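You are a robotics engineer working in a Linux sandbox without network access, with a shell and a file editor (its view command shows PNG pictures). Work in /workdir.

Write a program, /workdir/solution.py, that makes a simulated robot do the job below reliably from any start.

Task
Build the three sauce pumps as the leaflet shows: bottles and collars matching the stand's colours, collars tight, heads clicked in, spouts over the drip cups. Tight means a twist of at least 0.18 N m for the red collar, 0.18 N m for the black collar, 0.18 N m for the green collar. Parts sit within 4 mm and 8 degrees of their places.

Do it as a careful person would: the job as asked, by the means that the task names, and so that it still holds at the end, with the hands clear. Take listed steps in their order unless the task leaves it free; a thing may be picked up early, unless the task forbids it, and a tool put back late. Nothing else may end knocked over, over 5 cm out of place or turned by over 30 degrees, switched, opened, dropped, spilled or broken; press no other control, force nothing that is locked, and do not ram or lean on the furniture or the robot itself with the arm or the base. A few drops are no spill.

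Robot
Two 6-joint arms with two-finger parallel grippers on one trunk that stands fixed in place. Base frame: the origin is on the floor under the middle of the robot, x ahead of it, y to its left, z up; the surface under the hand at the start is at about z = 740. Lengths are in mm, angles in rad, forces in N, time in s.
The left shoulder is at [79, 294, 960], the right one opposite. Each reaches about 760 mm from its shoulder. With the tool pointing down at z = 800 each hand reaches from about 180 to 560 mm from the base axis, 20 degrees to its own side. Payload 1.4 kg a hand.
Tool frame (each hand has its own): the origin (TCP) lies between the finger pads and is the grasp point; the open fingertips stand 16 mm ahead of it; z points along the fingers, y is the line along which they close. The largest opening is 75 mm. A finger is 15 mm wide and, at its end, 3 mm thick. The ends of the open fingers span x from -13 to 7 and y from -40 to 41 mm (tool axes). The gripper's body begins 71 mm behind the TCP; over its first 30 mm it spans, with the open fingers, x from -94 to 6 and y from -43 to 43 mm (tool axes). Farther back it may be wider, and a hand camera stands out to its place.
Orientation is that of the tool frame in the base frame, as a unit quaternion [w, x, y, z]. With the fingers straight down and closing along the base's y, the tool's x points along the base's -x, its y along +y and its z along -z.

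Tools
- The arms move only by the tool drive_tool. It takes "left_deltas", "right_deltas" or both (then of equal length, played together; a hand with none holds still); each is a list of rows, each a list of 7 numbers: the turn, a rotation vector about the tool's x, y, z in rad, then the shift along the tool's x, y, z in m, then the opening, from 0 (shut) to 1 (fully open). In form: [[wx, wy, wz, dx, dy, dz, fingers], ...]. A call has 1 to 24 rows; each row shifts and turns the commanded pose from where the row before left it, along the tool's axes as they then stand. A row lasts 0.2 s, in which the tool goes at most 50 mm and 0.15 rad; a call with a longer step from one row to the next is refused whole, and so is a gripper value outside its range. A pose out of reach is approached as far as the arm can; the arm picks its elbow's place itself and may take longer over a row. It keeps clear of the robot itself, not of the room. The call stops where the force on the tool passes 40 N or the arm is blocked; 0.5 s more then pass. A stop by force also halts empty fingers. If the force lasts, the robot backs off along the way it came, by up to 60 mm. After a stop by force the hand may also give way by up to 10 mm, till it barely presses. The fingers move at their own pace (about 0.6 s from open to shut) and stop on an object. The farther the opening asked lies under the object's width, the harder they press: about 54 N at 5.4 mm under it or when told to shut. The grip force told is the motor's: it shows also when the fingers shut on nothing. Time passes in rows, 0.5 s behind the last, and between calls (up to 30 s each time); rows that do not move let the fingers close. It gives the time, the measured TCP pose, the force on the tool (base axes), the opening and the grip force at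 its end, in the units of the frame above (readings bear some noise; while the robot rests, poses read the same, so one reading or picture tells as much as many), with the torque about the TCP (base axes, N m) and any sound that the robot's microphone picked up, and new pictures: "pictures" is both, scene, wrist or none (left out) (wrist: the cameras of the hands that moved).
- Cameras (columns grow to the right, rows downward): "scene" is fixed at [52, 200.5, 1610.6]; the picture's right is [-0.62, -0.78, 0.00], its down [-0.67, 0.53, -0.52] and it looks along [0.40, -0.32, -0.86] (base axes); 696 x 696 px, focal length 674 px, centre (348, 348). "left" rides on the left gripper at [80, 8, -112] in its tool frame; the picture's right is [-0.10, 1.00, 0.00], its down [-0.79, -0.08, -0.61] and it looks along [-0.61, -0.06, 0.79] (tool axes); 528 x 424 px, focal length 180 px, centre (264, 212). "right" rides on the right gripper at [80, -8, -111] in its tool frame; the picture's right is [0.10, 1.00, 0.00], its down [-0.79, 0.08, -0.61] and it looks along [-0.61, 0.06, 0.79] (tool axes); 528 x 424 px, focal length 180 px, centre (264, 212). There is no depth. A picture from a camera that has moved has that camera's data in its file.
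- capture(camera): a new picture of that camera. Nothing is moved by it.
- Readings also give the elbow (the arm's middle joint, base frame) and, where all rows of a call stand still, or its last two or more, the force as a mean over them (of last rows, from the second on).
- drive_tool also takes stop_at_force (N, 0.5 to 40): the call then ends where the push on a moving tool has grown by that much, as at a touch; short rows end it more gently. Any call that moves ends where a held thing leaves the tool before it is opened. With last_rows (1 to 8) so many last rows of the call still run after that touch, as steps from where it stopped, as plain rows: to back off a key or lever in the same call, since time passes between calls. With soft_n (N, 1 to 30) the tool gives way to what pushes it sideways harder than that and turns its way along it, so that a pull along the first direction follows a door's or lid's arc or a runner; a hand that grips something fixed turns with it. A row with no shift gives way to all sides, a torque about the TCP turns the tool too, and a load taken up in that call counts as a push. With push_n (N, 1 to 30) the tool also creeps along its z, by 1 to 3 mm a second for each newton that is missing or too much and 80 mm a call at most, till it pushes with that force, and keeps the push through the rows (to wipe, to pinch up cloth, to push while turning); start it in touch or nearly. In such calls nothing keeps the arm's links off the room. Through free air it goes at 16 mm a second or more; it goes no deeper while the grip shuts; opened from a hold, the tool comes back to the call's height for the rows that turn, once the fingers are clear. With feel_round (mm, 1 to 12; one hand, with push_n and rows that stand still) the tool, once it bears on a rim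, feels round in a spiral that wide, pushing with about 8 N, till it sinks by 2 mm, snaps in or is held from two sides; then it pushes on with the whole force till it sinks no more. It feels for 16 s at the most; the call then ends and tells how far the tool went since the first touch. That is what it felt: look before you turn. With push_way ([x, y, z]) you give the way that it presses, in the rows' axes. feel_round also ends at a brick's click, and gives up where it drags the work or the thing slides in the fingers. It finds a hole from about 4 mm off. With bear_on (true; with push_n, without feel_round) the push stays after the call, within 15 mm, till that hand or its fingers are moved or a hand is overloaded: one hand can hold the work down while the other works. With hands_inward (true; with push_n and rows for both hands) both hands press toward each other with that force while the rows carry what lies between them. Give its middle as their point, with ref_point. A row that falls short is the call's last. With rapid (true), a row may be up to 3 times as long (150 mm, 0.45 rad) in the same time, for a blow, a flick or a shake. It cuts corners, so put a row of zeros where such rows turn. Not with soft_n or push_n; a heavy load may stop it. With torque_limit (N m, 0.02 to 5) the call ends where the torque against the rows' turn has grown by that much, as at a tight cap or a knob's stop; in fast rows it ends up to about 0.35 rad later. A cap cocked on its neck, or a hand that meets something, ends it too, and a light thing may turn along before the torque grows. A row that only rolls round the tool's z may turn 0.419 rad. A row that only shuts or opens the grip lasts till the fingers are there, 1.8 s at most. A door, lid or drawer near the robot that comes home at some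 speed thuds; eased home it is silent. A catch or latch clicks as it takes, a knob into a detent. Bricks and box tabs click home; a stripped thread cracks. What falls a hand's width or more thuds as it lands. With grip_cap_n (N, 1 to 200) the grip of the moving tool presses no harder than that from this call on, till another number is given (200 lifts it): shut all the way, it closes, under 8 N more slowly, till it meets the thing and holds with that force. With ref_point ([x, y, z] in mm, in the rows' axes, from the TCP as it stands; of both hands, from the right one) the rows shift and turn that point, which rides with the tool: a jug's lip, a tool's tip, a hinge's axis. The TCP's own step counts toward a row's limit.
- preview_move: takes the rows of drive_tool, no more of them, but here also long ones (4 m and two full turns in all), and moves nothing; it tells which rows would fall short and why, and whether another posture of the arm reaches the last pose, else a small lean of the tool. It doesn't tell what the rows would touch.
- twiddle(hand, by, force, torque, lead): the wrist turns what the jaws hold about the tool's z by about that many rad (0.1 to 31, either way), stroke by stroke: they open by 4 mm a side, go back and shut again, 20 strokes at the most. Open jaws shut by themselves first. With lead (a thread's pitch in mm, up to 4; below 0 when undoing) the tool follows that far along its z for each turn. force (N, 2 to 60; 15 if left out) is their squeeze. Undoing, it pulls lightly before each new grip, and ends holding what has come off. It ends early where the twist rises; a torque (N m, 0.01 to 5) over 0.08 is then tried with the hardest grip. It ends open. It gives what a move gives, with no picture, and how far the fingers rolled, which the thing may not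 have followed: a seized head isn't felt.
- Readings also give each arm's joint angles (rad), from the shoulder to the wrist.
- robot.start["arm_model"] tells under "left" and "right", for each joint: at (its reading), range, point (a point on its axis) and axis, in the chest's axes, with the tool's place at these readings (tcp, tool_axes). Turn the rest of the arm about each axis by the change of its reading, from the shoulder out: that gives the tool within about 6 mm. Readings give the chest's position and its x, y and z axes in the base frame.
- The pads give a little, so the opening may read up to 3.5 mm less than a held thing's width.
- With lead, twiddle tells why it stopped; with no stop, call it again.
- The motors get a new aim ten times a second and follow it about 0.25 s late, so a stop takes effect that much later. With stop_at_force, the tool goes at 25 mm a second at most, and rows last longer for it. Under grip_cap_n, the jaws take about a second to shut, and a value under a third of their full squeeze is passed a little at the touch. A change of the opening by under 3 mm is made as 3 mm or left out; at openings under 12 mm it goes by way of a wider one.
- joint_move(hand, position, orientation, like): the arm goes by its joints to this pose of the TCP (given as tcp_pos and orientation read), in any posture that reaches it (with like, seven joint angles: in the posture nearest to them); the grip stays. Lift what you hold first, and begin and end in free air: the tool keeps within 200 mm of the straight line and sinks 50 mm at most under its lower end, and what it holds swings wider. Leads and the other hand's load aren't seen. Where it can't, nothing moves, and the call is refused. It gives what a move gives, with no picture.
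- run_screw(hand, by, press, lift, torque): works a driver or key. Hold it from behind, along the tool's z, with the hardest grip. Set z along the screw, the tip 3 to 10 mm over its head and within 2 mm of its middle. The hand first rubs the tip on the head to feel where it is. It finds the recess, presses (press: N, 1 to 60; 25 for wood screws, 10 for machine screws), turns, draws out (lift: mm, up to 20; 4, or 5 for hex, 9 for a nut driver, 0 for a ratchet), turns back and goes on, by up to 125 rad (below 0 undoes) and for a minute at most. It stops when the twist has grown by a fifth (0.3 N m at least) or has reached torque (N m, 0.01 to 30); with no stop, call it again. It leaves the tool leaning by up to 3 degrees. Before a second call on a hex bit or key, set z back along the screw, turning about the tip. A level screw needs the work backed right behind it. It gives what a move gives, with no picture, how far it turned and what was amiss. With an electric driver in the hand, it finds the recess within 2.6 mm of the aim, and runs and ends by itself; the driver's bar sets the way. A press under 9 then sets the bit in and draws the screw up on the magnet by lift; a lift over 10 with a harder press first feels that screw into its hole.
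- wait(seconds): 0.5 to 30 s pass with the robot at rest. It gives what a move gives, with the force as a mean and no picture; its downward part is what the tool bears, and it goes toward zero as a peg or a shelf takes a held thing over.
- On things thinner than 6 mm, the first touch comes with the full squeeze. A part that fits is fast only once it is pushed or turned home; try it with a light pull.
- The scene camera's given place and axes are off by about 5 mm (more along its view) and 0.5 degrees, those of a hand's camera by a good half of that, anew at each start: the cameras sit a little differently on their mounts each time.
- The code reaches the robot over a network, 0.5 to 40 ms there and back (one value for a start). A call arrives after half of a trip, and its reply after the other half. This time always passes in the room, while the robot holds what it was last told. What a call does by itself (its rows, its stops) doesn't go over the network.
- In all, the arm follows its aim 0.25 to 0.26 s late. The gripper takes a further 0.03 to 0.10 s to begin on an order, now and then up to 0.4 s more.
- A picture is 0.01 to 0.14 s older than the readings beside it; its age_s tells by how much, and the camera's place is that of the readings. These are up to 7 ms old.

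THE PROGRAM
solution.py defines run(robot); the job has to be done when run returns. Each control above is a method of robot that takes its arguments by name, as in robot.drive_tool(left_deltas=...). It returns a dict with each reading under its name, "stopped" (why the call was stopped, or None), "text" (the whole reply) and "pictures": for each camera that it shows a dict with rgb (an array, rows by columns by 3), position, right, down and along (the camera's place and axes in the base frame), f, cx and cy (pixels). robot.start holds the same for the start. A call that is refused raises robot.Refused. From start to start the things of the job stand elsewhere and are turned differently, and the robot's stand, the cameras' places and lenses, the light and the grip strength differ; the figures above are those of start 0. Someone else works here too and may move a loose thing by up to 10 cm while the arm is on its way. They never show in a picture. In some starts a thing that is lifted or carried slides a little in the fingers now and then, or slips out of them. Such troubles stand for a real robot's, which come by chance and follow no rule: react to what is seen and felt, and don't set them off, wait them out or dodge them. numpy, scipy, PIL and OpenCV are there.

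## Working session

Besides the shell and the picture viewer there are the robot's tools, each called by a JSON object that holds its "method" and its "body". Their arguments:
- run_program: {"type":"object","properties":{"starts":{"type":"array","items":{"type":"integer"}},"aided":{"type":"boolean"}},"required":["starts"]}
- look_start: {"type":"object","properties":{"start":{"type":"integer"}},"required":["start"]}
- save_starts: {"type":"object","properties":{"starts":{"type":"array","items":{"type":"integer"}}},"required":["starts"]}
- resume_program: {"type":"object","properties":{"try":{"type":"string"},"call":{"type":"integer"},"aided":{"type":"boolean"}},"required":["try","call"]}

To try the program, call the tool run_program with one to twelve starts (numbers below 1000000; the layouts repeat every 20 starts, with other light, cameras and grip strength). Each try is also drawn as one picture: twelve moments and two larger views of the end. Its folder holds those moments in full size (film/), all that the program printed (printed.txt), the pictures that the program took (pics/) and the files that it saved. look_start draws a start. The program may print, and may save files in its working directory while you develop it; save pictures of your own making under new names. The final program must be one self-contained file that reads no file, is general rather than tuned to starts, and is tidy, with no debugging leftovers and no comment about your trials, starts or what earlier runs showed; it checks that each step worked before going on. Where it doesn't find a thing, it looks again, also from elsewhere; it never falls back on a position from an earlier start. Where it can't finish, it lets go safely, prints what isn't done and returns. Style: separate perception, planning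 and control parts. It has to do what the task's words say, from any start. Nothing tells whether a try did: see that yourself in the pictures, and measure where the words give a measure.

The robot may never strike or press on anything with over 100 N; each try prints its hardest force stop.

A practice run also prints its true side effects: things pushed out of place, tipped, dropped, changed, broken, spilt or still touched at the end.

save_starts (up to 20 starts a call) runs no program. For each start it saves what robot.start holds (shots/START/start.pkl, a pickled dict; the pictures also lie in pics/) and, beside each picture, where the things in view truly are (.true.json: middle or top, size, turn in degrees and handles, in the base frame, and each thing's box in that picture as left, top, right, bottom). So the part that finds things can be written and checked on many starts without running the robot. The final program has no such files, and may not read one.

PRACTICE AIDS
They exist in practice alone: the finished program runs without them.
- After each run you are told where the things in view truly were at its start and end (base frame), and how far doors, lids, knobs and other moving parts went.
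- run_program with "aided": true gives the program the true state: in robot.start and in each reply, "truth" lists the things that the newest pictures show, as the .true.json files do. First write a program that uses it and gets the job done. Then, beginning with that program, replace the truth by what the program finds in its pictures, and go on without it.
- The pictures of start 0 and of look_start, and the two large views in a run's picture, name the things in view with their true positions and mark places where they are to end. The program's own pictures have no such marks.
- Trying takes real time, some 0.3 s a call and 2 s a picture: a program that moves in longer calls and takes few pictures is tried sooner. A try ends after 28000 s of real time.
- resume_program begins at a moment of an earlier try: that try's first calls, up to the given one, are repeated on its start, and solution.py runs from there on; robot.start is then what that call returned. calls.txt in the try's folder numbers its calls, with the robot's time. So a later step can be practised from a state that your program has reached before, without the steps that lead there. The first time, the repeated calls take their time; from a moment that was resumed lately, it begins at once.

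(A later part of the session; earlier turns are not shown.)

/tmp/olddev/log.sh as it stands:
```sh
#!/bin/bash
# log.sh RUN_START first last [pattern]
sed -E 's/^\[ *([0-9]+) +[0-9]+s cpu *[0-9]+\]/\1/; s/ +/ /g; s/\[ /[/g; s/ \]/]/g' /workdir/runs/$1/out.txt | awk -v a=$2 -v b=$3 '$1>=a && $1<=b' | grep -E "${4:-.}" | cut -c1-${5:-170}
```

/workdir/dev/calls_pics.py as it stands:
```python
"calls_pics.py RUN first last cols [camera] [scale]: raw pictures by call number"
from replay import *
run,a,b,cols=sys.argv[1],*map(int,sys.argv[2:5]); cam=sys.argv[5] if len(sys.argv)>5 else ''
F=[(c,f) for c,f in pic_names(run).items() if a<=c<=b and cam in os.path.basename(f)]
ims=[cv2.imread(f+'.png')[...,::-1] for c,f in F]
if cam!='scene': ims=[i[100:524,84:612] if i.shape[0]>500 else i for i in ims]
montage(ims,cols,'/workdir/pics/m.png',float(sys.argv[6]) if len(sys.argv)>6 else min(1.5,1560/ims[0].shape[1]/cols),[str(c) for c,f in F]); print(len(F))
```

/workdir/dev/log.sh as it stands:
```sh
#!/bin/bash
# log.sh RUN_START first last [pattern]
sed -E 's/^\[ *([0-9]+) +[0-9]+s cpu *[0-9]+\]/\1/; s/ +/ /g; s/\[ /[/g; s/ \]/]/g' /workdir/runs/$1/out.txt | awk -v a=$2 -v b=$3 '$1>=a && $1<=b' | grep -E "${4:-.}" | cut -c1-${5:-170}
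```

```bash
cd /workdir && dev/log.sh 054_start258 730 830 . 220
```

```text
730 eased [1.4 3.99 -6.03]
735 look r 218 0.59 [0.16 -0.05 -0.06 -0.64 3.37 -0.45]
735 towed [0. -0. 10.49 68.54 24.06 0.]
735 PLAN take tube [347.47 -264.29 2.46] 12.78 r(355,-256,12 w21 tilt52) r(-111,-20,22 w21 tilt49) r(-97,19,21 w21 tilt23) r(56,-78,130 w21 tilt60)
740 look r 115 0.9 [0.03 0.11 -0.08 0.39 0.17 0.19]
740 refit tube [0.04 -0.16 0.2 0.21 0.01 -0.92] 59 0.57
740 truth | true-est [-125.68 -70.72 0.45] tilt 82 (est 82) yaw 107.0 age 0
740 room 0.83 -0.2
740 PLAN take tube [347.68 -264.28 1.55] 14.1 r(328,-273,8 w8 tilt49) r(-126,-76,18 w8 tilt47) r(-137,-3,25 w21 tilt23) r(52,-78,132 w21 tilt60)
744 look r 117 0.88 [-0.03 0.04 0.01 -0.48 1.25 0.82]
744 refit tube [0.09 -0.13 -0.21 1.03 0.16 -0.33] 116 0.63
744 truth | true-est [-126.71 -70.88 0.78] tilt 82 (est 82) yaw 107.0 age 0
744 room 0.57 0.21
747 look r 110 0.84 [-0.1 -0.09 -0.02 0.26 0.67 2.31]
747 refit tube [-0.18 0.35 -0.11 -0.4 -0.48 0.08] 36 0.42
747 at grip [0.62 0.89 1.05 -2.35 2.2 -10.46] [-8.1 4.3 11.]
747 SETBACK the way to the tube is blocked [348.31 -264.6 1.3]
751 look r 227 0.64 [-0.09 0.12 -0.12 0.31 -1.82 -0.12]
753 look r 184 0.76 [0.02 -0.02 0.03 0.65 1.58 -0.82]
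755 look r 238 0.61 [0.06 -0.01 -0.01 -0.07 -1.38 0.34]
758 look r 351 0.66 [0.02 0.2 -0.16 0.01 0.58 0.43]
760 look r 136 0.7 [0.07 0.03 0.11 0.32 1.03 -0.51]
762 refit tube [0.14 -0.11 0.37 -0.04 0.19 0.15] 391 0.62
762 pump red 51 0.8
762 pump black 47 0.75
762 pump green 50 0.74
762 FAINT missing
762 SEARCHED [348.31 -264.6 1.3] missing
762 TASK tube green place
762 PLAN take tube [348.27 -264.42 1.45] 13.16 r(330,-270,10 w8 tilt49)
768 look r 76 0.87 [-0.03 0.04 -0.12 0.39 0.73 1.32]
768 refit tube [0.04 0.17 0.03 5.31 2.57 0.29] 60 0.67
768 truth | true-est [-131.58 -72.15 -0.73] tilt 83 (est 83) yaw 107.0 age 0
768 room 3.7 4.49
768 PLAN take tube [353.58 -261.85 1.73] 14.26 r(361,-254,11 w21 tilt52) r(-104,-293,22 w21 tilt49) r(-95,-336,25 w21 tilt33) r(54,-85,133 w21 tilt50)
772 look r 120 0.88 [-0.11 0.07 0.08 -0.24 0.82 0.16]
772 refit tube [0.03 0.06 0.01 -3.38 -1.73 -0.43] 118 0.66
772 truth | true-est [-128.2 -70.42 -0.3] tilt 83 (est 83) yaw 107.0 age 0
772 room 0.13 -0.31
775 look r 65 0.84 [0.05 -0.19 -0.03 -0.08 -0.46 -0.08]
775 refit tube [-0. -0.04 -0.01 -0.66 1.72 -0.12] 40 0.64
775 at grip [0.03 0.74 -0.09 -2.49 2.96 -1.45] [-13.5 3.7 2.7]
778 shut 19.4 20.8 45.4
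779 look r 59 0.86 [0.05 -0.07 -0.07 0.11 -0.33 -0.11]
779 in hand tube [-0.22 -0.5 -0.25 -0.07 -0.24 -0.03]
781 look r 91 0.87 [-0.05 0.17 -0.02 -0.82 -0.29 -1.36]
781 slip? 35 0.39 35 0.4 0.1
781 PLAN leave tube [345.79 -263.23 38.78] 6.88 r(-103,-295,23 w20 tilt49) r(-95,-336,25 w21 tilt33) r(54,-85,133 w21 tilt50)
784 look r 170 0.48 [0.02 -0.16 0.1 -0.44 0.74 0.23]
784 slip? 35 0.63 33 0.79 1.61
787 sink 6 0.3 [-1.37 0.74 6.12]
793 look r 183 0.45 [-0.01 0.1 -0.14 -1.09 -1.26 -0.01]
793 refit tube [0.07 -0.41 -4.22 -2.34 7.42 0.12] 109 0.15
793 SETBACK the tube is not where it was [-107.67 -289.13 11.83]
797 look r 312 0.71 [0.08 -0.28 0.07 0.3 0.66 -0.86]
799 look r 257 0.71 [-0.16 -0.03 0.03 -0.8 -0.83 -0.17]
801 look r 253 0.54 [0.16 0.02 -0.14 0.63 0.27 -0.25]
803 look r 359 0.48 [0.05 -0.24 -0.01 0.63 -0.78 -0.16]
806 look r 340 0.54 [0.18 0.05 -0.02 -0.59 0.16 0.12]
808 refit head [-0.04 0.21 0.82 0.36 -0.29 0.37] 289 0.69
808 refit head [-7.74 -1.45 6.38 1.01 -2.11 3.71] 200 0.09
808 struck out head [27.25 -360.86 6.15]
808 refit spring [0.13 0.04 0. 1.85 0.46 -0.04] 107 0.67
808 pump red 44 0.81
808 pump black 69 0.72
808 pump green 185 0.67
808 standing [-202.67 -131.63 25.08] [-160.17 -174.13 13.54] [4.83 -359.13 12.87] [-167.67 -196.63 12.6]
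808 upright [125. -200. 66.22] 243 8.72
808 upright [125. -255. 66.22] 229 8.27
808 upright [125. -310. 66.22] 263 11.55
808 upright [-202.67 -131.63 49.73] 88 22.44
808 upright [-160.17 -174.13 49.73] 171 19.53
808 upright [4.83 -359.13 59.73] 183 13.28
808 upright [-167.67 -196.63 49.73] 249 15.37
808 upright [-215.17 -206.63 49.73] 174 9.37
808 upright [-67.67 -141.63 59.73] 188 19.32
808 upright [-95.17 -154.13 59.73] 167 11.97
808 found tube [-91.24 -276.14 12.57] up 0.13 [24.72 8.28] 434 | true-est [-119.76 10.14 -0.57] tilt 82 (est 83) yaw -143.0 age 16
808 found head [-84.96 -359.78 4.35] up 0.31 [19.8 6.58] 342 | true-est [-134.04 16.78 0.65] tilt 90 (est 72) yaw -43.0 age 24
808 FAINT missing
808 SEARCHED [-107.67 -289.13 11.83] missing
808 TASK tube green place
808 PLAN take tube [-91.24 -276.14 12.57] 3.28 r(-70,-327,26 w21 tilt48) r(51,-73,134 w21 tilt60)
812 look r 295 0.53 [-0.35 -0.36 0.16 0.79 0.56 -1.43]
812 refit tube [-0.01 0.01 0.06 0.5 0.14 -1.24] 194 0.9
812 truth | true-est [-120.26 10. 0.67] tilt 82 (est 83) yaw -143.0 age 20
812 room 1.73 0.55
812 PLAN take tube [-90.74 -276. 11.33] 4.03 r(-73,-318,26 w21 tilt32) r(53,-89,125 w21 tilt80)
816 look r 215 0.57 [0.16 -0.06 -0.03 -0.4 -0.87 -1.14]
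816 refit tube [-0.08 -0.04 0.06 -0.27 -0.31 0.24] 272 0.83
816 truth | true-est [-119.99 10.31 0.43] tilt 82 (est 83) yaw -143.0 age 24
816 room 1.02 1.17
819 look r 185 0.55 [0.04 0.01 0.08 0.03 0.14 0.8]
819 refit tube [0.03 0.12 0.21 -0.29 -0.43 0.24] 80 0.69
819 at grip [0.31 0.13 0.42 -0.72 -1.18 0.52] [-0.8 1.1 2.1]
821 shut 20.0 20.8 43.9
822 look r 194 0.54 [0. 0.04 0.11 0.41 0.94 -0.34]
822 in hand tube [0.1 0.12 -0.58 -0.38 -0.15 -0.24]
824 look r 248 0.56 [0.03 -0. -0.05 -0.08 -0.59 -0.41]
824 slip? 68 0.76 68 0.77 0.51
824 PLAN leave tube [-91.11 -276.75 54.93] 1.99 r(53,-88,124 w21 tilt81)
826 look r 286 0.72 [0.04 0.09 -0.17 1.75 -0.94 0.87]
826 slip? 71 0.44 70 0.53 4.99
828 steer [-0.77 0.46 0.12] 22 0.52
828 miss [1.6 -1.05 0.12] [-0.05 -0.12]
830 steer [-0.31 0.36 0.46] 23 0.52
830 miss [0.46 0.68 -0.92] [-0.03 -0.21]
```

```bash
cd /workdir && grep -n "thud" runs/054_start258/calls.txt runs/054_start258/replies.txt | head; sed -n 785,830p runs/054_start258/calls.txt | cut -c1-200; python dev/calls_pics.py 054_start258 779 826 4 right 0.7
```

```text
runs/054_start258/replies.txt:521:823 drive_tool {} | right joints allow a turn about the tool's z of: [1.92, -2.269] heard: thud, thud
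785 1096.4 s drive_tool
786 1097.3 s drive_tool
787 1099.0 s drive_tool
788 1100.0 s drive_tool
789 1100.9 s drive_tool
790 1101.8 s drive_tool
791 1103.1 s drive_tool
792 1103.1 s capture
793 1103.3 s capture
794 1104.2 s drive_tool
795 1104.2 s capture
796 1108.0 s drive_tool
797 1108.0 s capture
798 1110.4 s drive_tool
799 1110.4 s capture
800 1113.1 s drive_tool
801 1113.1 s capture
802 1117.2 s drive_tool
803 1117.2 s capture
804 1122.7 s drive_tool
805 1124.4 s drive_tool
806 1124.4 s capture
807 1128.6 s drive_tool
808 1128.6 s capture
809 1136.7 s drive_tool
810 1139.6 s drive_tool
811 1139.6 s capture
812 1139.8 s capture
813 1141.9 s drive_tool
814 1143.8 s drive_tool
815 1143.8 s capture
816 1144.0 s capture
817 1145.0 s drive_tool
818 1146.3 s drive_tool
819 1146.3 s capture
820 1147.3 s drive_tool
821 1148.2 s drive_tool
822 1148.2 s capture
823 1149.7 s drive_tool
824 1149.7 s capture
825 1154.8 s drive_tool
826 1154.8 s capture
827 1156.0 s drive_tool
828 1156.0 s capture
829 1156.8 s drive_tool
830 1156.8 s capture
15
```

View /workdir/pics/m.png

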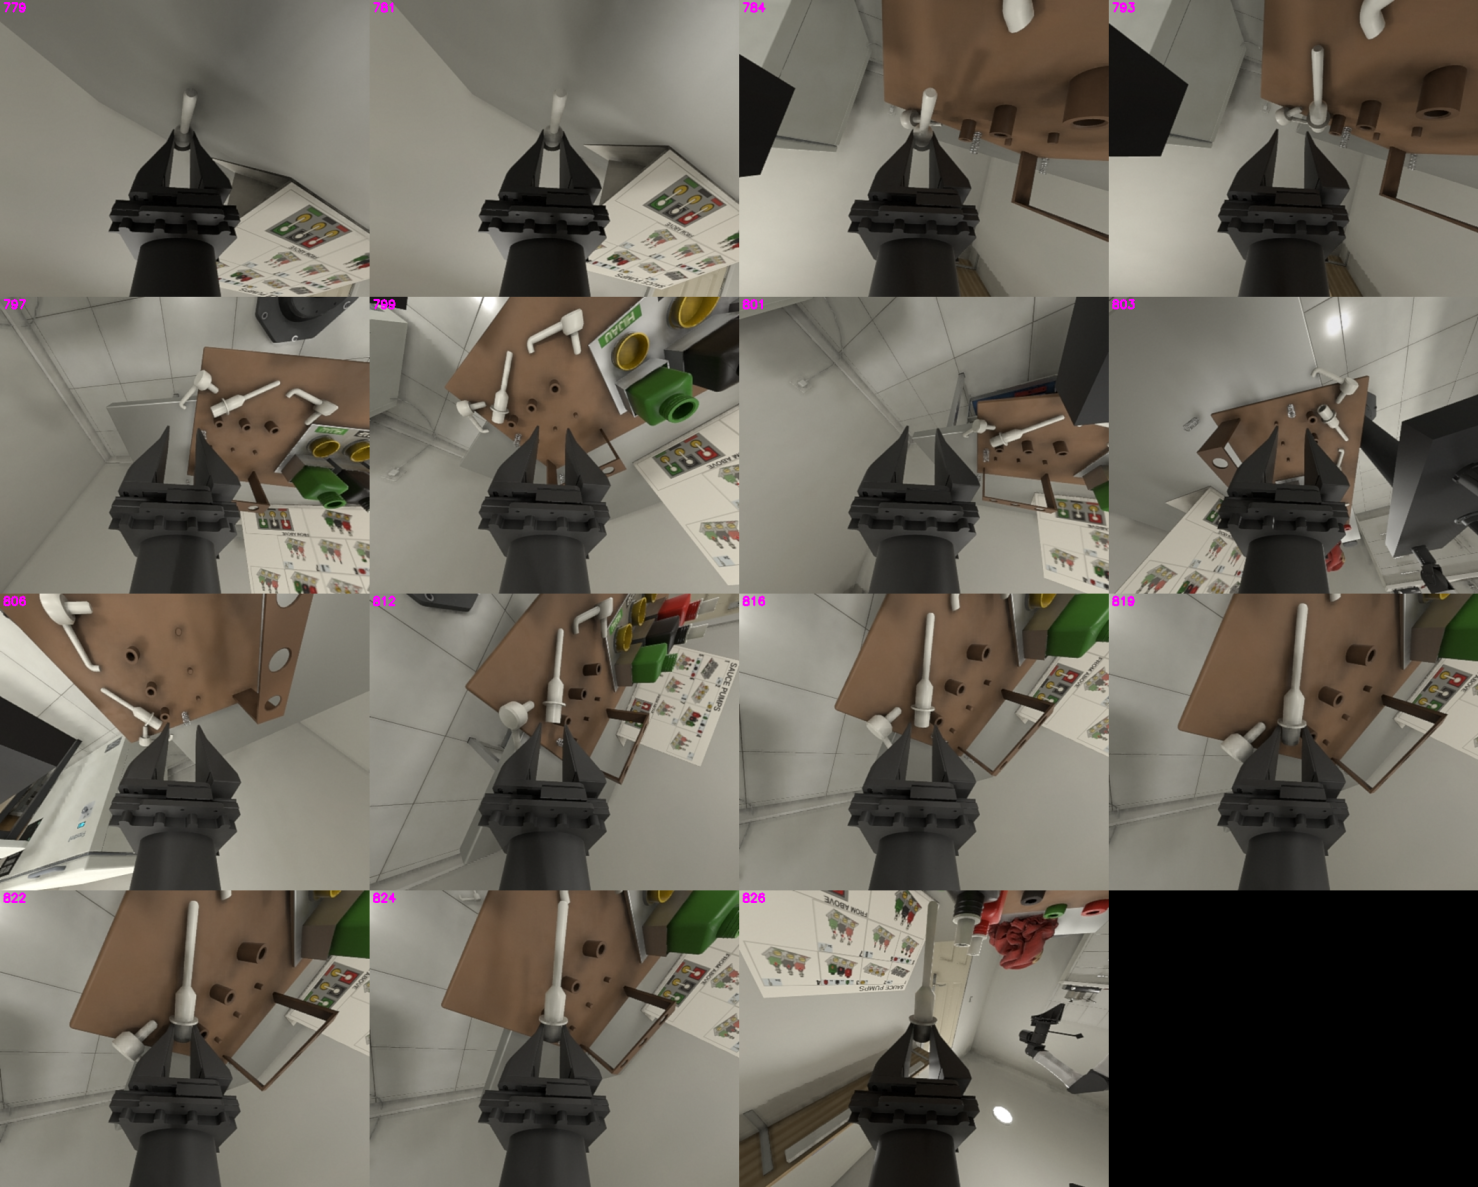

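```bash
cd /workdir && wc -l src/*.py && cat src/m_job.py
```

```text
   295 src/a_geometry.py
   333 src/b_models.py
   210 src/c_kinematics.py
   326 src/d_vision.py
   130 src/e_world.py
   420 src/f_detect.py
   261 src/f_track.py
   245 src/g_paths.py
   492 src/h_grasps.py
   147 src/i_plans.py
   185 src/j_control.py
   148 src/k_looking.py
   361 src/l_skills.py
   229 src/m_job.py
  3782 total
from l_skills import *

# ======================================================================================================================
# The job
# ======================================================================================================================

MOST_SETBACKS = 9


def lies_far_back(part):
    """Whether a part is behind the rack or behind the board."""
    return part.middle[0] > (RACK_X + 10 if part.middle[1] < -80 else BOARD_HALF[0] - 10)


class Job:
    def __init__(self, robot):
        first = robot.start["pictures"]["scene"]
        self.world = World(find_board(View(first, picture_pose(first))))
        self.control = Controller(robot, self.world)
        self.lookout = Lookout(self.control, np.random.default_rng(0))
        self.hands = Hands(self.lookout)
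        self.setbacks = Counter()
        self.farthest_tow = min(-self.world.base_pose[0, 3] - 330, 155)

    def undone(self):
        """The name and the pump of each part that is not done, in the leaflet's order."""
        parts = {task: self.world.seated(*task) for task in itertools.product(FITTINGS, STATION_Y)}
        return [task for task, part in parts.items() if part is None or not is_done(part)]

    def next_task(self):
        """Within a step, the pump that is farthest from the parts comes first, and one that gave trouble last."""
        undone = self.undone()
        given_up = {colour for name, colour in undone if self.setbacks[name, colour] >= MOST_SETBACKS}
        tasks = [task for task in undone if task[1] not in given_up]
        tasks = [task for task in tasks if task[0] == tasks[0][0]]
        side = sum(np.sign(part.middle[1]) for part in self.world.loose() if tasks and part.kind.name == tasks[0][0])
        return min(tasks, key=lambda task: (self.setbacks[task] // 2, side * STATION_Y[task[1]]), default=None)

    def choose(self, name, colour):
        """A router for the part that is best put in next."""
        def suits(part):
            return part.suits(name, colour) and part.station is None

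        def router_for(part, ignoring=()):
            return self.hands.router(part, berths_in_pump(self.world, part, colour), ignoring)

        for part in [arm.held for arm in self.world.arms if arm.held]:
            if suits(part) and self.setbacks[name, colour] % 2:
                return router_for(part)
        self.empty_hands()
        if not any(map(suits, self.world.parts)):
            self.lookout.search()
        parts = sorted(filter(suits, self.world.parts), key=lambda part: part.middle[0] - 3 * part.middle[2])
        if not parts:
            self.world.doubted.clear()
            raise Setback(f"no {name} is to be seen")
        if not all(self.world.stack(name, colour)):
            raise Setback(f"the {colour} pump has come apart")
        return self.easiest(parts, router_for, self.setbacks[name, colour])

    def easiest(self, parts, router_for, setbacks):
        """The router for one of these parts. If all are hard to get at, what is in the way of one is moved first."""
        plans = []
        for router in map(router_for, parts):
            plans.append((router.plan_taking()[0], router))
            if plans[-1][0] < REGRASP_COST:
                break
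        cost, router = min(plans, key=lambda plan: plan[0])
        if cost < AWKWARD_COST + 12 - 4 * setbacks:
            return router
        for part, other in itertools.product(parts, self.world.loose()):
            if other is not part and other.distance(apply(part.pose, part.skin), 70).min() < 70:
                if router_for(part, [other]).plan_taking()[0] < min(cost - 4, AWKWARD_COST + 4):
                    self.hands.set_aside(other, part.middle)
                    return router_for(part)
        for part in filter(lies_far_back, parts):
            if self.world.board_shift() < self.farthest_tow - 20:
                self.draw_board_near(part)
                return router_for(part)
        if cost < NO_WAY:
            return router
        if setbacks % 2:
            self.world.forget(parts[0])
        raise Setback(f"no {parts[0].kind} can be taken", parts[0].middle)

    def draw_board_near(self, part):
        """Slides the board toward the robot, till what is on it no longer keeps the hand from a part on the table."""
        for other in self.world.loose():
            if other.middle[1] < 250 and apply(other.pose, other.kind.corners)[:, 0].min() < -BOARD_HALF[0]:
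                self.hands.set_aside(other)
        self.hands.tow_board(-self.farthest_tow * EX, lambda: self.hands.router(part).cost_of_taking() < 4.5)

    def put_board_back(self):
        """One pull undoes the one that drew the board near, and a short one more sets the stand exactly."""
        def stand_is_back():
            return self.world.board_shift(STAND_MIDDLE) < 1.6

        for lead, point, tolerance in ((None, RACK_MIDDLE, 10), (STAND_MIDDLE, STAND_MIDDLE, 2.5)):
            hands_free = not any(arm.held for arm in self.world.arms)
            if self.world.board_shift(point) > tolerance and self.setbacks["board"] < 6 and hands_free:
                self.setbacks["board"] += 1
                self.attempt(self.hands.tow_board, np.zeros(3), stand_is_back, lead)

    def make_way(self):
        """Picks up early, and sets aside, each part that the pumps would put out of reach once they stand."""
        foreseen = [Part(kind, upright((POCKET_X, y, FITTINGS[kind.name].seat)))
                    for y in STATION_Y.values() for kind in (BOTTLES["red"], TUBE)]

        def shut_in(part):
            by_the_stand = part in self.world.parts and abs(part.middle[1]) < 195 and part.middle[0] > 0
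            return (by_the_stand and part.kind.name not in ("drip cup", "bottle")
                    and self.hands.router(part, foreseen=foreseen).cost_of_taking() > 5)

        def router_for(part, ignoring=()):
            return self.hands.router(part, ignoring=ignoring).aim_at_free_places()

        def fetch(part, setbacks):
            self.empty_hands()
            if part in self.world.parts:
                self.hands.put_down(self.hands.carry(self.easiest([part], router_for, setbacks)))

        for setbacks in range(3):
            parts = sorted(self.world.loose(), key=lambda part: part.middle[0])
            fetched = [self.attempt(fetch, part, setbacks) for part in parts if shut_in(part)]
            if all(fetched):
                break

    def empty_hands(self):
        """Sets aside what the hands hold. What cannot be carried anywhere is put down where it is."""
        for arm in self.world.arms:
            for _ in range(3):
                if arm.held:
                    self.attempt(self.hands.set_aside, arm.held)
            if arm.held:
                self.hands.lower_and_let_go(arm)

    def level_cups(self):
        """A cup that lies askew on its ring turns in the fingers as they shut, so it is first put down on the flat."""
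        for part in self.world.loose():
            if part.kind is CUP and ground(part.middle) == PLATE_Z:
                self.empty_hands()
                self.hands.set_aside(part)

    def do(self, name, colour):
        part = self.world.seated(name, colour)
        P('TASK', name, colour, 'fasten' if part else 'place')  #dbg
        if part is None:
            if name == CUP.name:
                self.attempt(self.level_cups)
            self.hands.insert(self.hands.carry(self.choose(name, colour)), colour)
        else:
            self.empty_hands()
            fasten = self.hands.click_in if part.kind is HEAD else self.hands.tighten
            if part in self.world.parts:
                fasten(part)

    def attempt(self, action, *arguments):
        """Tells whether an action came off, and recovers if not."""
        try:
            action(*arguments)
        except Setback as setback:
            self.recover(setback)
            return False
        return True

    def recover(self, setback):
        """Gets the hands clear and takes stock where the trouble was; a part lost meanwhile is looked for too."""
        for _ in range(3):
            P('SETBACK', setback, setback.place)  #dbg
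            try:
                self.hands.come_free()
                if setback.place is not None and not any(arm.held for arm in self.world.arms):
                    self.lookout.search(setback.place)
                return
            except Setback as further:
                setback = setback if further.place is None else further

    def build(self):
        while task := self.next_task():
            checkpoint(self, task)  #dbg
            if not self.attempt(self.do, *task):
                self.setbacks[task] += 1
            elif not any(map(lies_far_back, self.world.loose())):
                self.put_board_back()

    def audit(self):
        """Looks over the stand once more; what has got out of place counts as not done."""
        shown = [part for part in self.world.parts if part.station and part.kind in (CUP, HEAD)]
        if shown:
            views = self.lookout.look_around(np.array([part.middle for part in shown]), 2, (220, 290))
            above = self.lookout.look_from_above()
            for part in shown:
                if part in self.world.parts:
                    self.attempt(self.hands.confirm, part, best_views(views, part, 2) + [above])

    def complete(self):
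        for _ in range(3):
            self.build()
            self.put_board_back()
            self.attempt(self.audit)
            if self.next_task() is None:
                break

    def persist(self, action, *arguments):
        """Tells whether an action came off within three attempts."""
        return any(self.attempt(action, *arguments) for _ in range(3))

    def finish(self):
        """Leaves nothing in the hands and the hands clear, and tells what is not done."""
        self.persist(self.empty_hands)
        for arm in self.world.arms:
            self.persist(self.control.park, arm)
        for name, colour in self.undone():
            print(f"Not done: the {name} of the {colour} pump.")
        if self.world.board_shift(STAND_MIDDLE) > 4:
            print("Not done: the stand is not back in its place.")
        if not self.undone():
            print("All three pumps are built.")

    def run(self):
        if self.persist(self.lookout.survey):
            checkpoint(self, None)  #dbg
            self.make_way()
            self.complete()
        self.finish()


def run(robot):
    Job(robot).run()
```

```bash
cd /workdir && cat src/l_skills.py
```

```text
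from k_looking import *

# ======================================================================================================================
# Control: handling the parts
# ======================================================================================================================

GRIP_FORCE = {"drip cup": 12, "bottle": 45, "tube": 45, "collar": 45, "spring": 25, "head": 45}
TOWING_GRIP, TOWING_STEP = 45, 12.0
TIGHT_TWIST, BEAR_DOWN, CLICK_PUSHES = 0.3, 2.5, (17, 23, 30)


def shows_tight(twists):
    """Whether the last twists, read step by step, lie surely above what the task asks for."""
    return twists[-1] >= 1.5 * TIGHT_TWIST or min(twists[-2:]) >= TIGHT_TWIST


class Hands:
    def __init__(self, lookout):
        self.lookout, self.control, self.world, self.random = lookout, lookout.control, lookout.world, lookout.random
        self.failed_grips = []

    def router(self, part, goals=(), ignoring=(), foreseen=()):
        return Router(self.world, part, goals, self.random, self.failed_grips, ignoring, foreseen)

    def holder(self, part):
        return next((arm for arm in self.world.arms if arm.held is part), None)

    def _find_again(self, arm, part, fit):
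        """Gives up a part that a close look does not bear out. One that has been sought anew may show less clearly."""
        sought = any(norm(part.middle - place) < 40 for place in self.world.doubted)
        pale = part.kind is SPRING or part.kind is TUBE and part.pose[2, 2] > 0.9
        if fit.count > 10 and fit.support < arm.clarity * (0.43 if sought else 0.6 if pale else 0.75):
            self.world.forget(part)
            raise Setback(f"the {part.kind} is not where it was", part.middle)

    def _pinch(self, arm, name, width, force):
        self.control.shut(arm, force)
        P('  shut', arm.opening, width, self.control.reply[arm.name + '_grasp_force'])  #dbg
        if not width - 4.5 < arm.opening < width + 2.5:
            raise Setback(f"the fingers have missed the {name}", arm.tool[:3, 3])

    def take(self, part, hold, earlier):
        """Lifts a part, or leaves it alone if a close look shows that the plan no longer suits it.

        That look is added to the earlier ones, and the more of them there are, the more leeway a plan has.
        """
        arm, control, world = hold.arm, self.control, self.world
        planned = Part(part.kind, hold.part_pose)
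        part.pose, grip = planned.pose, inverse(planned.pose) @ hold.tool
        site, closing = apply(inverse(planned.pose), hold.site), hold.closing @ planned.pose[:3, :3]
        self.failed_grips.append(hold.tool)
        control.set_fingers(arm, hold.opening)
        control.go(arm, arm.readings_for(shift(hold.hand_way) @ hold.tool))
        views = [self.lookout.look_from_above(), self.lookout.look(arm, part)][::-1]
        self._find_again(arm, part, refit_resting(world, part, views + earlier, 4 * DEG, 2.5, lookalikes(part)))
        P('  truth', tell_truth(part))  #dbg
        before, now = self.router(part).hand_clearance(np.array([hold.tool, part.pose @ grip]), hold.opening)
        P('  room', before, now)  #dbg
        if farthest_shift(planned, part.pose) > 5 + 7 * len(earlier) or now < min(before, 2) - 1 - len(earlier):
            earlier.append(views[0])
            self.failed_grips.pop()
            return
        control.settle(arm, shift(0.85 * hold.hand_way) @ part.pose @ grip, 2.0, 1)
        control.glide(arm, part.pose @ grip, 9)
        refit_resting(world, part, [self.lookout.look(arm, part)])
        P('  at grip', pose_step(arm.tool, part.pose @ grip) * D6, control.force(arm))  #dbg
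        if gap_between(arm.tool, part.pose @ grip)[0] > 7 or control.force(arm) @ unit(hold.hand_way) > 18:
            raise Setback(f"the way to the {part.kind} is blocked", part.middle)
        control.settle(arm, part.pose @ grip, 1.5, 1)
        in_hand = inverse(arm.tool) @ part.pose
        in_hand = turned(in_hand, rot_between(in_hand[:3, :3] @ closing, EY), apply(in_hand, site))
        try:
            self._pinch(arm, part.kind, hold.width, GRIP_FORCE[part.kind.name])
        except Setback:
            world.forget(part)
            raise
        arm.held, arm.site, arm.held_width = part, site, arm.opening
        arm.in_hand = shift(-apply(in_hand, site)[1] * EY) @ in_hand
        seen = refit_held(world, arm, self.lookout.look(arm))
        control.glide(arm, shift(hold.part_way) @ arm.tool)
        view = self.lookout.look(arm)
        if not notice_slip(world, arm, view) and not seen:
            refit_held(world, arm, view)
        self.failed_grips.pop()
        earlier.clear()

    def bring(self, hold):
        """Carries the held part to the upper end of the straight way to a berth; gives False if it slid on the way."""
        arm = hold.arm
        self.control.go(arm, arm.readings_for(shift(hold.part_way) @ hold.tool))
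        return not notice_slip(self.world, arm, self.lookout.look(arm))

    def _let_go(self, hold):
        """Opens the hand, draws it back and gives views of what it has left."""
        arm, part = hold.arm, hold.arm.held
        self.control.press(arm, 1, 2)
        self.control.release(arm, hold.opening)
        self.control.glide(arm, shift(hold.hand_way) @ arm.tool)
        return [self.lookout.look_from_above(), self.lookout.look(arm, part)][::-1]

    def put_down(self, hold):
        arm, part = hold.arm, hold.arm.held
        self.control.settle(arm, shift(hold.part_way) @ hold.tool, 2.0, 1)
        self.control.glide(arm, shift(5 * EZ) @ hold.tool)
        self.control.sink(arm, 11)
        views = self._let_go(hold)
        part.pose = laid_to_rest(part.kind, shift(-part.kind.hover(part.pose) * EZ) @ part.pose)
        self._find_again(arm, part, refit_resting(self.world, part, views, 6 * DEG, 4))

    def carry(self, router):
        """Brings the router's part above one of its goals, by way of other grips if need be; gives the hold there."""
        part, looks = router.part, []
        for _ in range(11):
            arm = self.holder(part)
            _, holds = router.plan_leaving(arm) if arm else router.plan_taking()
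            P('PLAN', 'leave' if arm else 'take', part.kind, part.middle, _, *map(describe, holds))  #dbg
            if not holds:
                break
            if not arm:
                self.take(part, holds[0], looks)
            elif self.bring(holds[0]):
                if holds[0].berth in router.goals:
                    return holds[0]
                self.put_down(holds[0])
        raise Setback(f"no way for the {part.kind}")

    def set_aside(self, part, away_from=None):
        self.put_down(self.carry(self.router(part).aim_at_free_places(away_from)))

    def lower_and_let_go(self, arm):
        part = arm.held
        self.control.sink(arm, arm.tool[2, 3] - TABLE_Z)
        self.control.press(arm, 1, 2)
        self.control.release(arm, arm.opening + 2 * FINGER_ROOM)
        raise Setback(f"the {part.kind} was put down short of its place", part.middle)

    def _sight(self, arm, stack, mouth):
        """Finds a pump's parts one by one, from where the held part does not hide them."""
        tool = plan_sighting(self.world, arm, self.lookout.last_view[arm], stack, mouth)
        if tool is not None:
            self.control.glide(arm, tool)
        view = self.lookout.look(arm, *stack)
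        steer_by(self.world, arm, view, stack, mouth)
        for part in stack[::-1]:
            refit_seated(self.world, part, [view], (0.1, 0.7))
        snap(view, [arm.held, *stack], self.world.all_but(None), 'sight', mouth, 60, 5)  #dbg

    def _tip_offset(self, arm, colour):
        """Looks where the held part's tip is from its mouth."""
        part, name = arm.held, arm.held.kind.name
        stack, mouth = self.world.stack(name, colour), self.world.spot(name, colour, FITTINGS[name].mouth)
        view = self.lookout.glance(arm) if stack else self.lookout.look(arm)
        if stack:
            steer_by(self.world, arm, view, stack, mouth)
        snap(view, [part, *stack], self.world.all_but(None), 'aim', mouth, 50, 6)  #dbg
        return apply(part.pose, on_axis(FITTINGS[name].tip)) - mouth, view

    def _aim(self, arm, colour, offset):
        """Steers the held part's tip to an offset from its mouth, by sight; gives the offset that it got to."""
        part, fitting = arm.held, FITTINGS[arm.held.kind.name]
        target = self.world.spot(part.kind.name, colour, fitting.mouth) + offset
        for gain in (1, 1, 0.7, 0.7):
            self.control.glide(arm, blend(arm.tool, tool_over(arm, on_axis(fitting.tip), target), gain))
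            miss = self._tip_offset(arm, colour)[0] - offset
            P('  miss', miss, np.degrees(part.pose[:2, 2]))  #dbg
            if norm(miss[:2]) < 0.25 + 0.35 * fitting.play and angle_between(part.pose[:3, 2], EZ) < 1.5 * DEG:
                break
        return offset + miss

    def insert(self, hold, colour):
        """Puts the held part into its pump: it aims, feels whether the tip goes in, and aims anew if not."""
        arm, part, control, world = hold.arm, hold.arm.held, self.control, self.world
        fitting, stack = FITTINGS[part.kind.name], world.stack(part.kind.name, colour)
        mouth = world.spot(part.kind.name, colour, fitting.mouth)
        depth = fitting.mouth - fitting.tip - hold.berth.pose[2, 3]

        def entered():
            return fitting.mouth - apply(part.pose, on_axis(fitting.tip))[2]

        if fitting.play < 1:
            self._sight(arm, stack, mouth)
        if fitting.tip:
            control.glide(arm, tool_over(arm, np.zeros(3), mouth + 7 * EZ))
        hunch = Hunch(mouth - apply(tool_over(arm, on_axis(fitting.tip), mouth), arm.mount[:3, 3]), fitting.play)
        for attempt in range(6):
            start = self._aim(arm, colour, hunch.aim() + (3.5 if attempt else 5) * EZ)
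            control.sink(arm, 10 - entered())
            P('  ENTERED', entered(), 'of', depth, 'from', start @ axes_from(EZ, hunch.sight), tell_truth(part))  #dbg
            past_rim = entered() > 6.5
            if past_rim:
                control.sink(arm, depth + 3 - entered())
            if entered() > depth - (2 if part.kind in (SPRING, HEAD) else np.clip(depth / 4, 5, 8)):
                break
            offset, view = self._tip_offset(arm, colour)
            P('  on rim at', offset @ axes_from(EZ, hunch.sight))  #dbg
            if not notice_slip(world, arm, view):
                hunch.rule_out(start, offset)
                if attempt == 0 and not past_rim and part.kind is not HEAD:
                    hunch.feel_depth(offset)
            control.glide(arm, shift((6 + max(entered(), 0)) * EZ) @ arm.tool)
        else:
            self.failed_grips.append(hold.tool)
            control.glide(arm, shift(20 * EZ) @ arm.tool)
            self.set_aside(part)
            raise Setback(f"the {part.kind} does not go in")
        P('  DOWN', entered(), 'of', depth)  #dbg
        views = self._let_go(hold)
        part.station = colour
        self.confirm(part, views)

    def confirm(self, part, views):
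        """Makes sure that a part sits in its pump, by more views if these leave a doubt."""
        if sits_right(self.world, part, views):
            return
        views = self.lookout.look_around(part.middle + 15 * STAR, 2, part.middle[2] + np.array([70, 150]))
        if not views or not sits_right(self.world, part, views):
            part.station, part.fast = None, False
            raise Setback(f"the {part.kind} does not sit right", part.middle)

    def _close_in(self, part, height, width, angle):
        """Brings open fingers about a seated part, so that they can turn it; gives the stroke."""
        stroke = plan_stroke(self.world, part, apply(part.pose, on_axis(height)), width, angle)
        if stroke is None:
            raise Setback(f"no grip turns the {part.kind}")
        arm, centre = stroke.arm, apply(part.pose, on_axis(height))
        P('STROKE', arm.name, np.degrees([angle, stroke.angle, np.arccos(-stroke.grip[2, 2])]))  #dbg
        self.control.set_fingers(arm, stroke.opening)
        self.control.go(arm, arm.readings_for(shift(centre + stroke.hand_way) @ stroke.grip))
        self._track(arm, part, height, self.lookout.look(arm, part))
        self.control.glide(arm, shift(apply(part.pose, on_axis(height))) @ stroke.grip, 10)
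        return stroke

    def _track(self, arm, part, height, view):
        stack, point = self.world.stack(part.kind.name, part.station), apply(part.pose, on_axis(height))
        steer_by(self.world, arm, view, stack if part.kind is HEAD else [part, *stack], point)
        if part.kind is HEAD:
            part.pose = seat_of(self.world, part, part.station)
            refit_head(self.world, part, [view], 50 * DEG)
        snap(view, [part, *stack], self.world.all_but(None), 'track', part.middle)  #dbg

    def _grip_axis(self, part, height, width, stroke, force):
        self._track(stroke.arm, part, height, self.lookout.glance(stroke.arm))
        self.control.settle(stroke.arm, shift(apply(part.pose, on_axis(height))) @ stroke.grip, 1.5, 1)
        try:
            self._pinch(stroke.arm, part.kind, width, force)
        except Setback:
            part.station = part.station if part.kind is not HEAD else None
            raise

    def _draw_back(self, part, stroke):
        self.control.glide(stroke.arm, shift(stroke.hand_way) @ stroke.arm.tool)
        self.confirm(part, [self.lookout.look(stroke.arm, part), self.lookout.look_from_above()])

    def tighten(self, collar):
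        """Screws a collar down till the twist, less that of a stroke with open fingers, shows it tight."""
        control, height, width = self.control, COLLAR_HEIGHT / 2 + 1, 2 * COLLAR_RADIUS
        stroke = self._close_in(collar, height, width, -4 * np.pi)
        arm, count = stroke.arm, int(abs(stroke.angle) / (26 * DEG)) + 1
        idle, twists, swung = [], [0.0], abs(stroke.angle)
        for _ in range(count):
            control.swing(arm, collar.middle, stroke.angle / count)
            idle.append(control.twist(arm))
        for _ in range(int(8 * np.pi / abs(stroke.angle)) + 1):
            control.swing(arm, collar.middle, swung)
            self._grip_axis(collar, height, width, stroke, GRIP_FORCE["collar"])
            swung = 0.0
            while swung < abs(stroke.angle) - 3 * DEG and not shows_tight(twists):
                step = min((10 if collar.pose[2, 3] < NEARLY_TIGHT_LEVEL else 30) * DEG, abs(stroke.angle) - swung)
                lead = THREAD_PITCH * step / (2 * np.pi)
                control.swing(arm, collar.middle, -step, -lead - BEAR_DOWN * (swung == 0))
                collar.pose[2, 3], swung = max(TIGHT_LEVEL, collar.pose[2, 3] - lead), swung + step
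                twists.append(control.twist(arm) - np.median(idle))
            P('  twists', np.array(twists[-6:]) * 100, 'idle', np.array(idle) * 100, 'turned', (106 - collar.pose[2, 3]) * 120, 'off', arm.tool[:3, 3] - apply(collar.pose, on_axis(height)), control.force(arm), arm.opening)  #dbg
            collar.fast = shows_tight(twists)
            if collar.fast:
                control.swing(arm, collar.middle, 4 * DEG, BEAR_DOWN)
            control.release(arm, stroke.opening)
            if collar.fast:
                control.swing(arm, collar.middle, swung)
                return self._draw_back(collar, stroke)
        raise Setback(f"the {collar.kind} does not get tight")

    def click_in(self, head):
        """Turns a head's spout over its cup, as far as one grip allows, and once it is there pushes the head home."""
        control, height, width = self.control, (STEM_HEIGHT + HEAD_HEIGHT) / 2 + 1, 2 * KNOB_RADIUS
        stroke = self._close_in(head, height, width, spout_miss(head))
        arm, swung, (low, high) = stroke.arm, 0.0, sorted((0, stroke.angle))
        self._grip_axis(head, height, width, stroke, GRIP_FORCE["head"])
        self._track(arm, head, height, self.lookout.glance(arm))
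        for _ in range(3):
            angle, centre = np.clip(spout_miss(head), low - swung - 0.2, high - swung + 0.2), head.pose[:3, 3]
            P('  spout', np.degrees([spout_miss(head), angle]))  #dbg
            if abs(angle) < 1.5 * DEG:
                break
            control.swing(arm, centre, angle)
            head.pose, swung = turned(head.pose, rot(angle * EZ), centre), swung + angle
            self._track(arm, head, height, self.lookout.look(arm, head))
        if abs(spout_miss(head)) < 3.5 * DEG:
            self._push_home(arm, head)
        control.release(arm, stroke.opening)
        self._draw_back(head, replace(stroke, hand_way=rot(swung * EZ) @ stroke.hand_way))
        if not is_done(head):
            raise Setback("the head is not clicked in with its spout over the cup")

    def _push_home(self, arm, head):
        for force in CLICK_PUSHES:
            before = arm.tool[2, 3]  #dbg
            self.control.press(arm, force, 8)
            P('  push', force, head.fast, before - arm.tool[2, 3], self.control.force(arm))  #dbg
            if head.fast:
                break
        self.control.press(arm, 1, 8)
        P('  relaxed', before - arm.tool[2, 3], self.control.force(arm))  #dbg

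    def tow_board(self, offset, enough=lambda: False, lead=None):
        """Slides the board by a peg or a socket, till that is at an offset from its first place or it is enough.

        lead is another point of the board that is to get there instead.
        """
        control, world = self.control, self.world

        def way_left(pin):
            point = pin if lead is None else lead
            return apply(world.first_place, point + offset) - point

        hold = plan_towing(world, way_left(HOLDERS_MIDDLE))
        if hold is None:
            raise Setback("no grip slides the board")
        arm = hold.arm
        control.set_fingers(arm, hold.opening)
        control.go(arm, arm.readings_for(shift(hold.hand_way) @ hold.tool))
        for share in (0.4, 0):
            self.lookout.look(arm)
            control.glide(arm, shift(share * hold.hand_way) @ hold.tool, 9)
        self._pinch(arm, "peg or socket", hold.width, TOWING_GRIP)
        course, aside = unit(way_left(hold.site)) @ world.first_place[:3, :3], np.zeros(3)
        for _ in range(30):
            way, ahead = way_left(hold.site), world.first_place[:3, :3] @ course
            P('  tow', way, control.force(arm))  #dbg
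            if way @ ahead < 1.2 or enough():
                break
            before, aside = aside, way - (way @ ahead) * ahead
            step = np.clip(0.5 * way @ ahead, 2, TOWING_STEP) * ahead + 0.6 * aside + 2 * (aside - before)
            control.glide(arm, shift(step) @ arm.tool, 4)
            self.lookout.look_from_above()
        control.rest(arm, 10, soft_n=2)
        P('  eased', control.force(arm))  #dbg
        control.release(arm, hold.opening)
        control.glide(arm, shift(hold.hand_way) @ arm.tool)
        self.lookout.look_from_above()
        self.lookout.look(arm)
        P('  towed', pose_step(np.eye(4), world.first_place) * D6)  #dbg

    def come_free(self):
        """After a setback: opens an empty hand a little, and takes each hand up and away from what it may touch."""
        for arm in self.world.arms:
            if not arm.held and self.control.fingers[arm] == 0:
                self.control.release(arm, arm.opening + 10)
            path = work_free(Space.of(self.world, arm), arm.q, 25)
            if len(path) > 1:
                self.control.follow(arm, path, CREEP_PACE)
```

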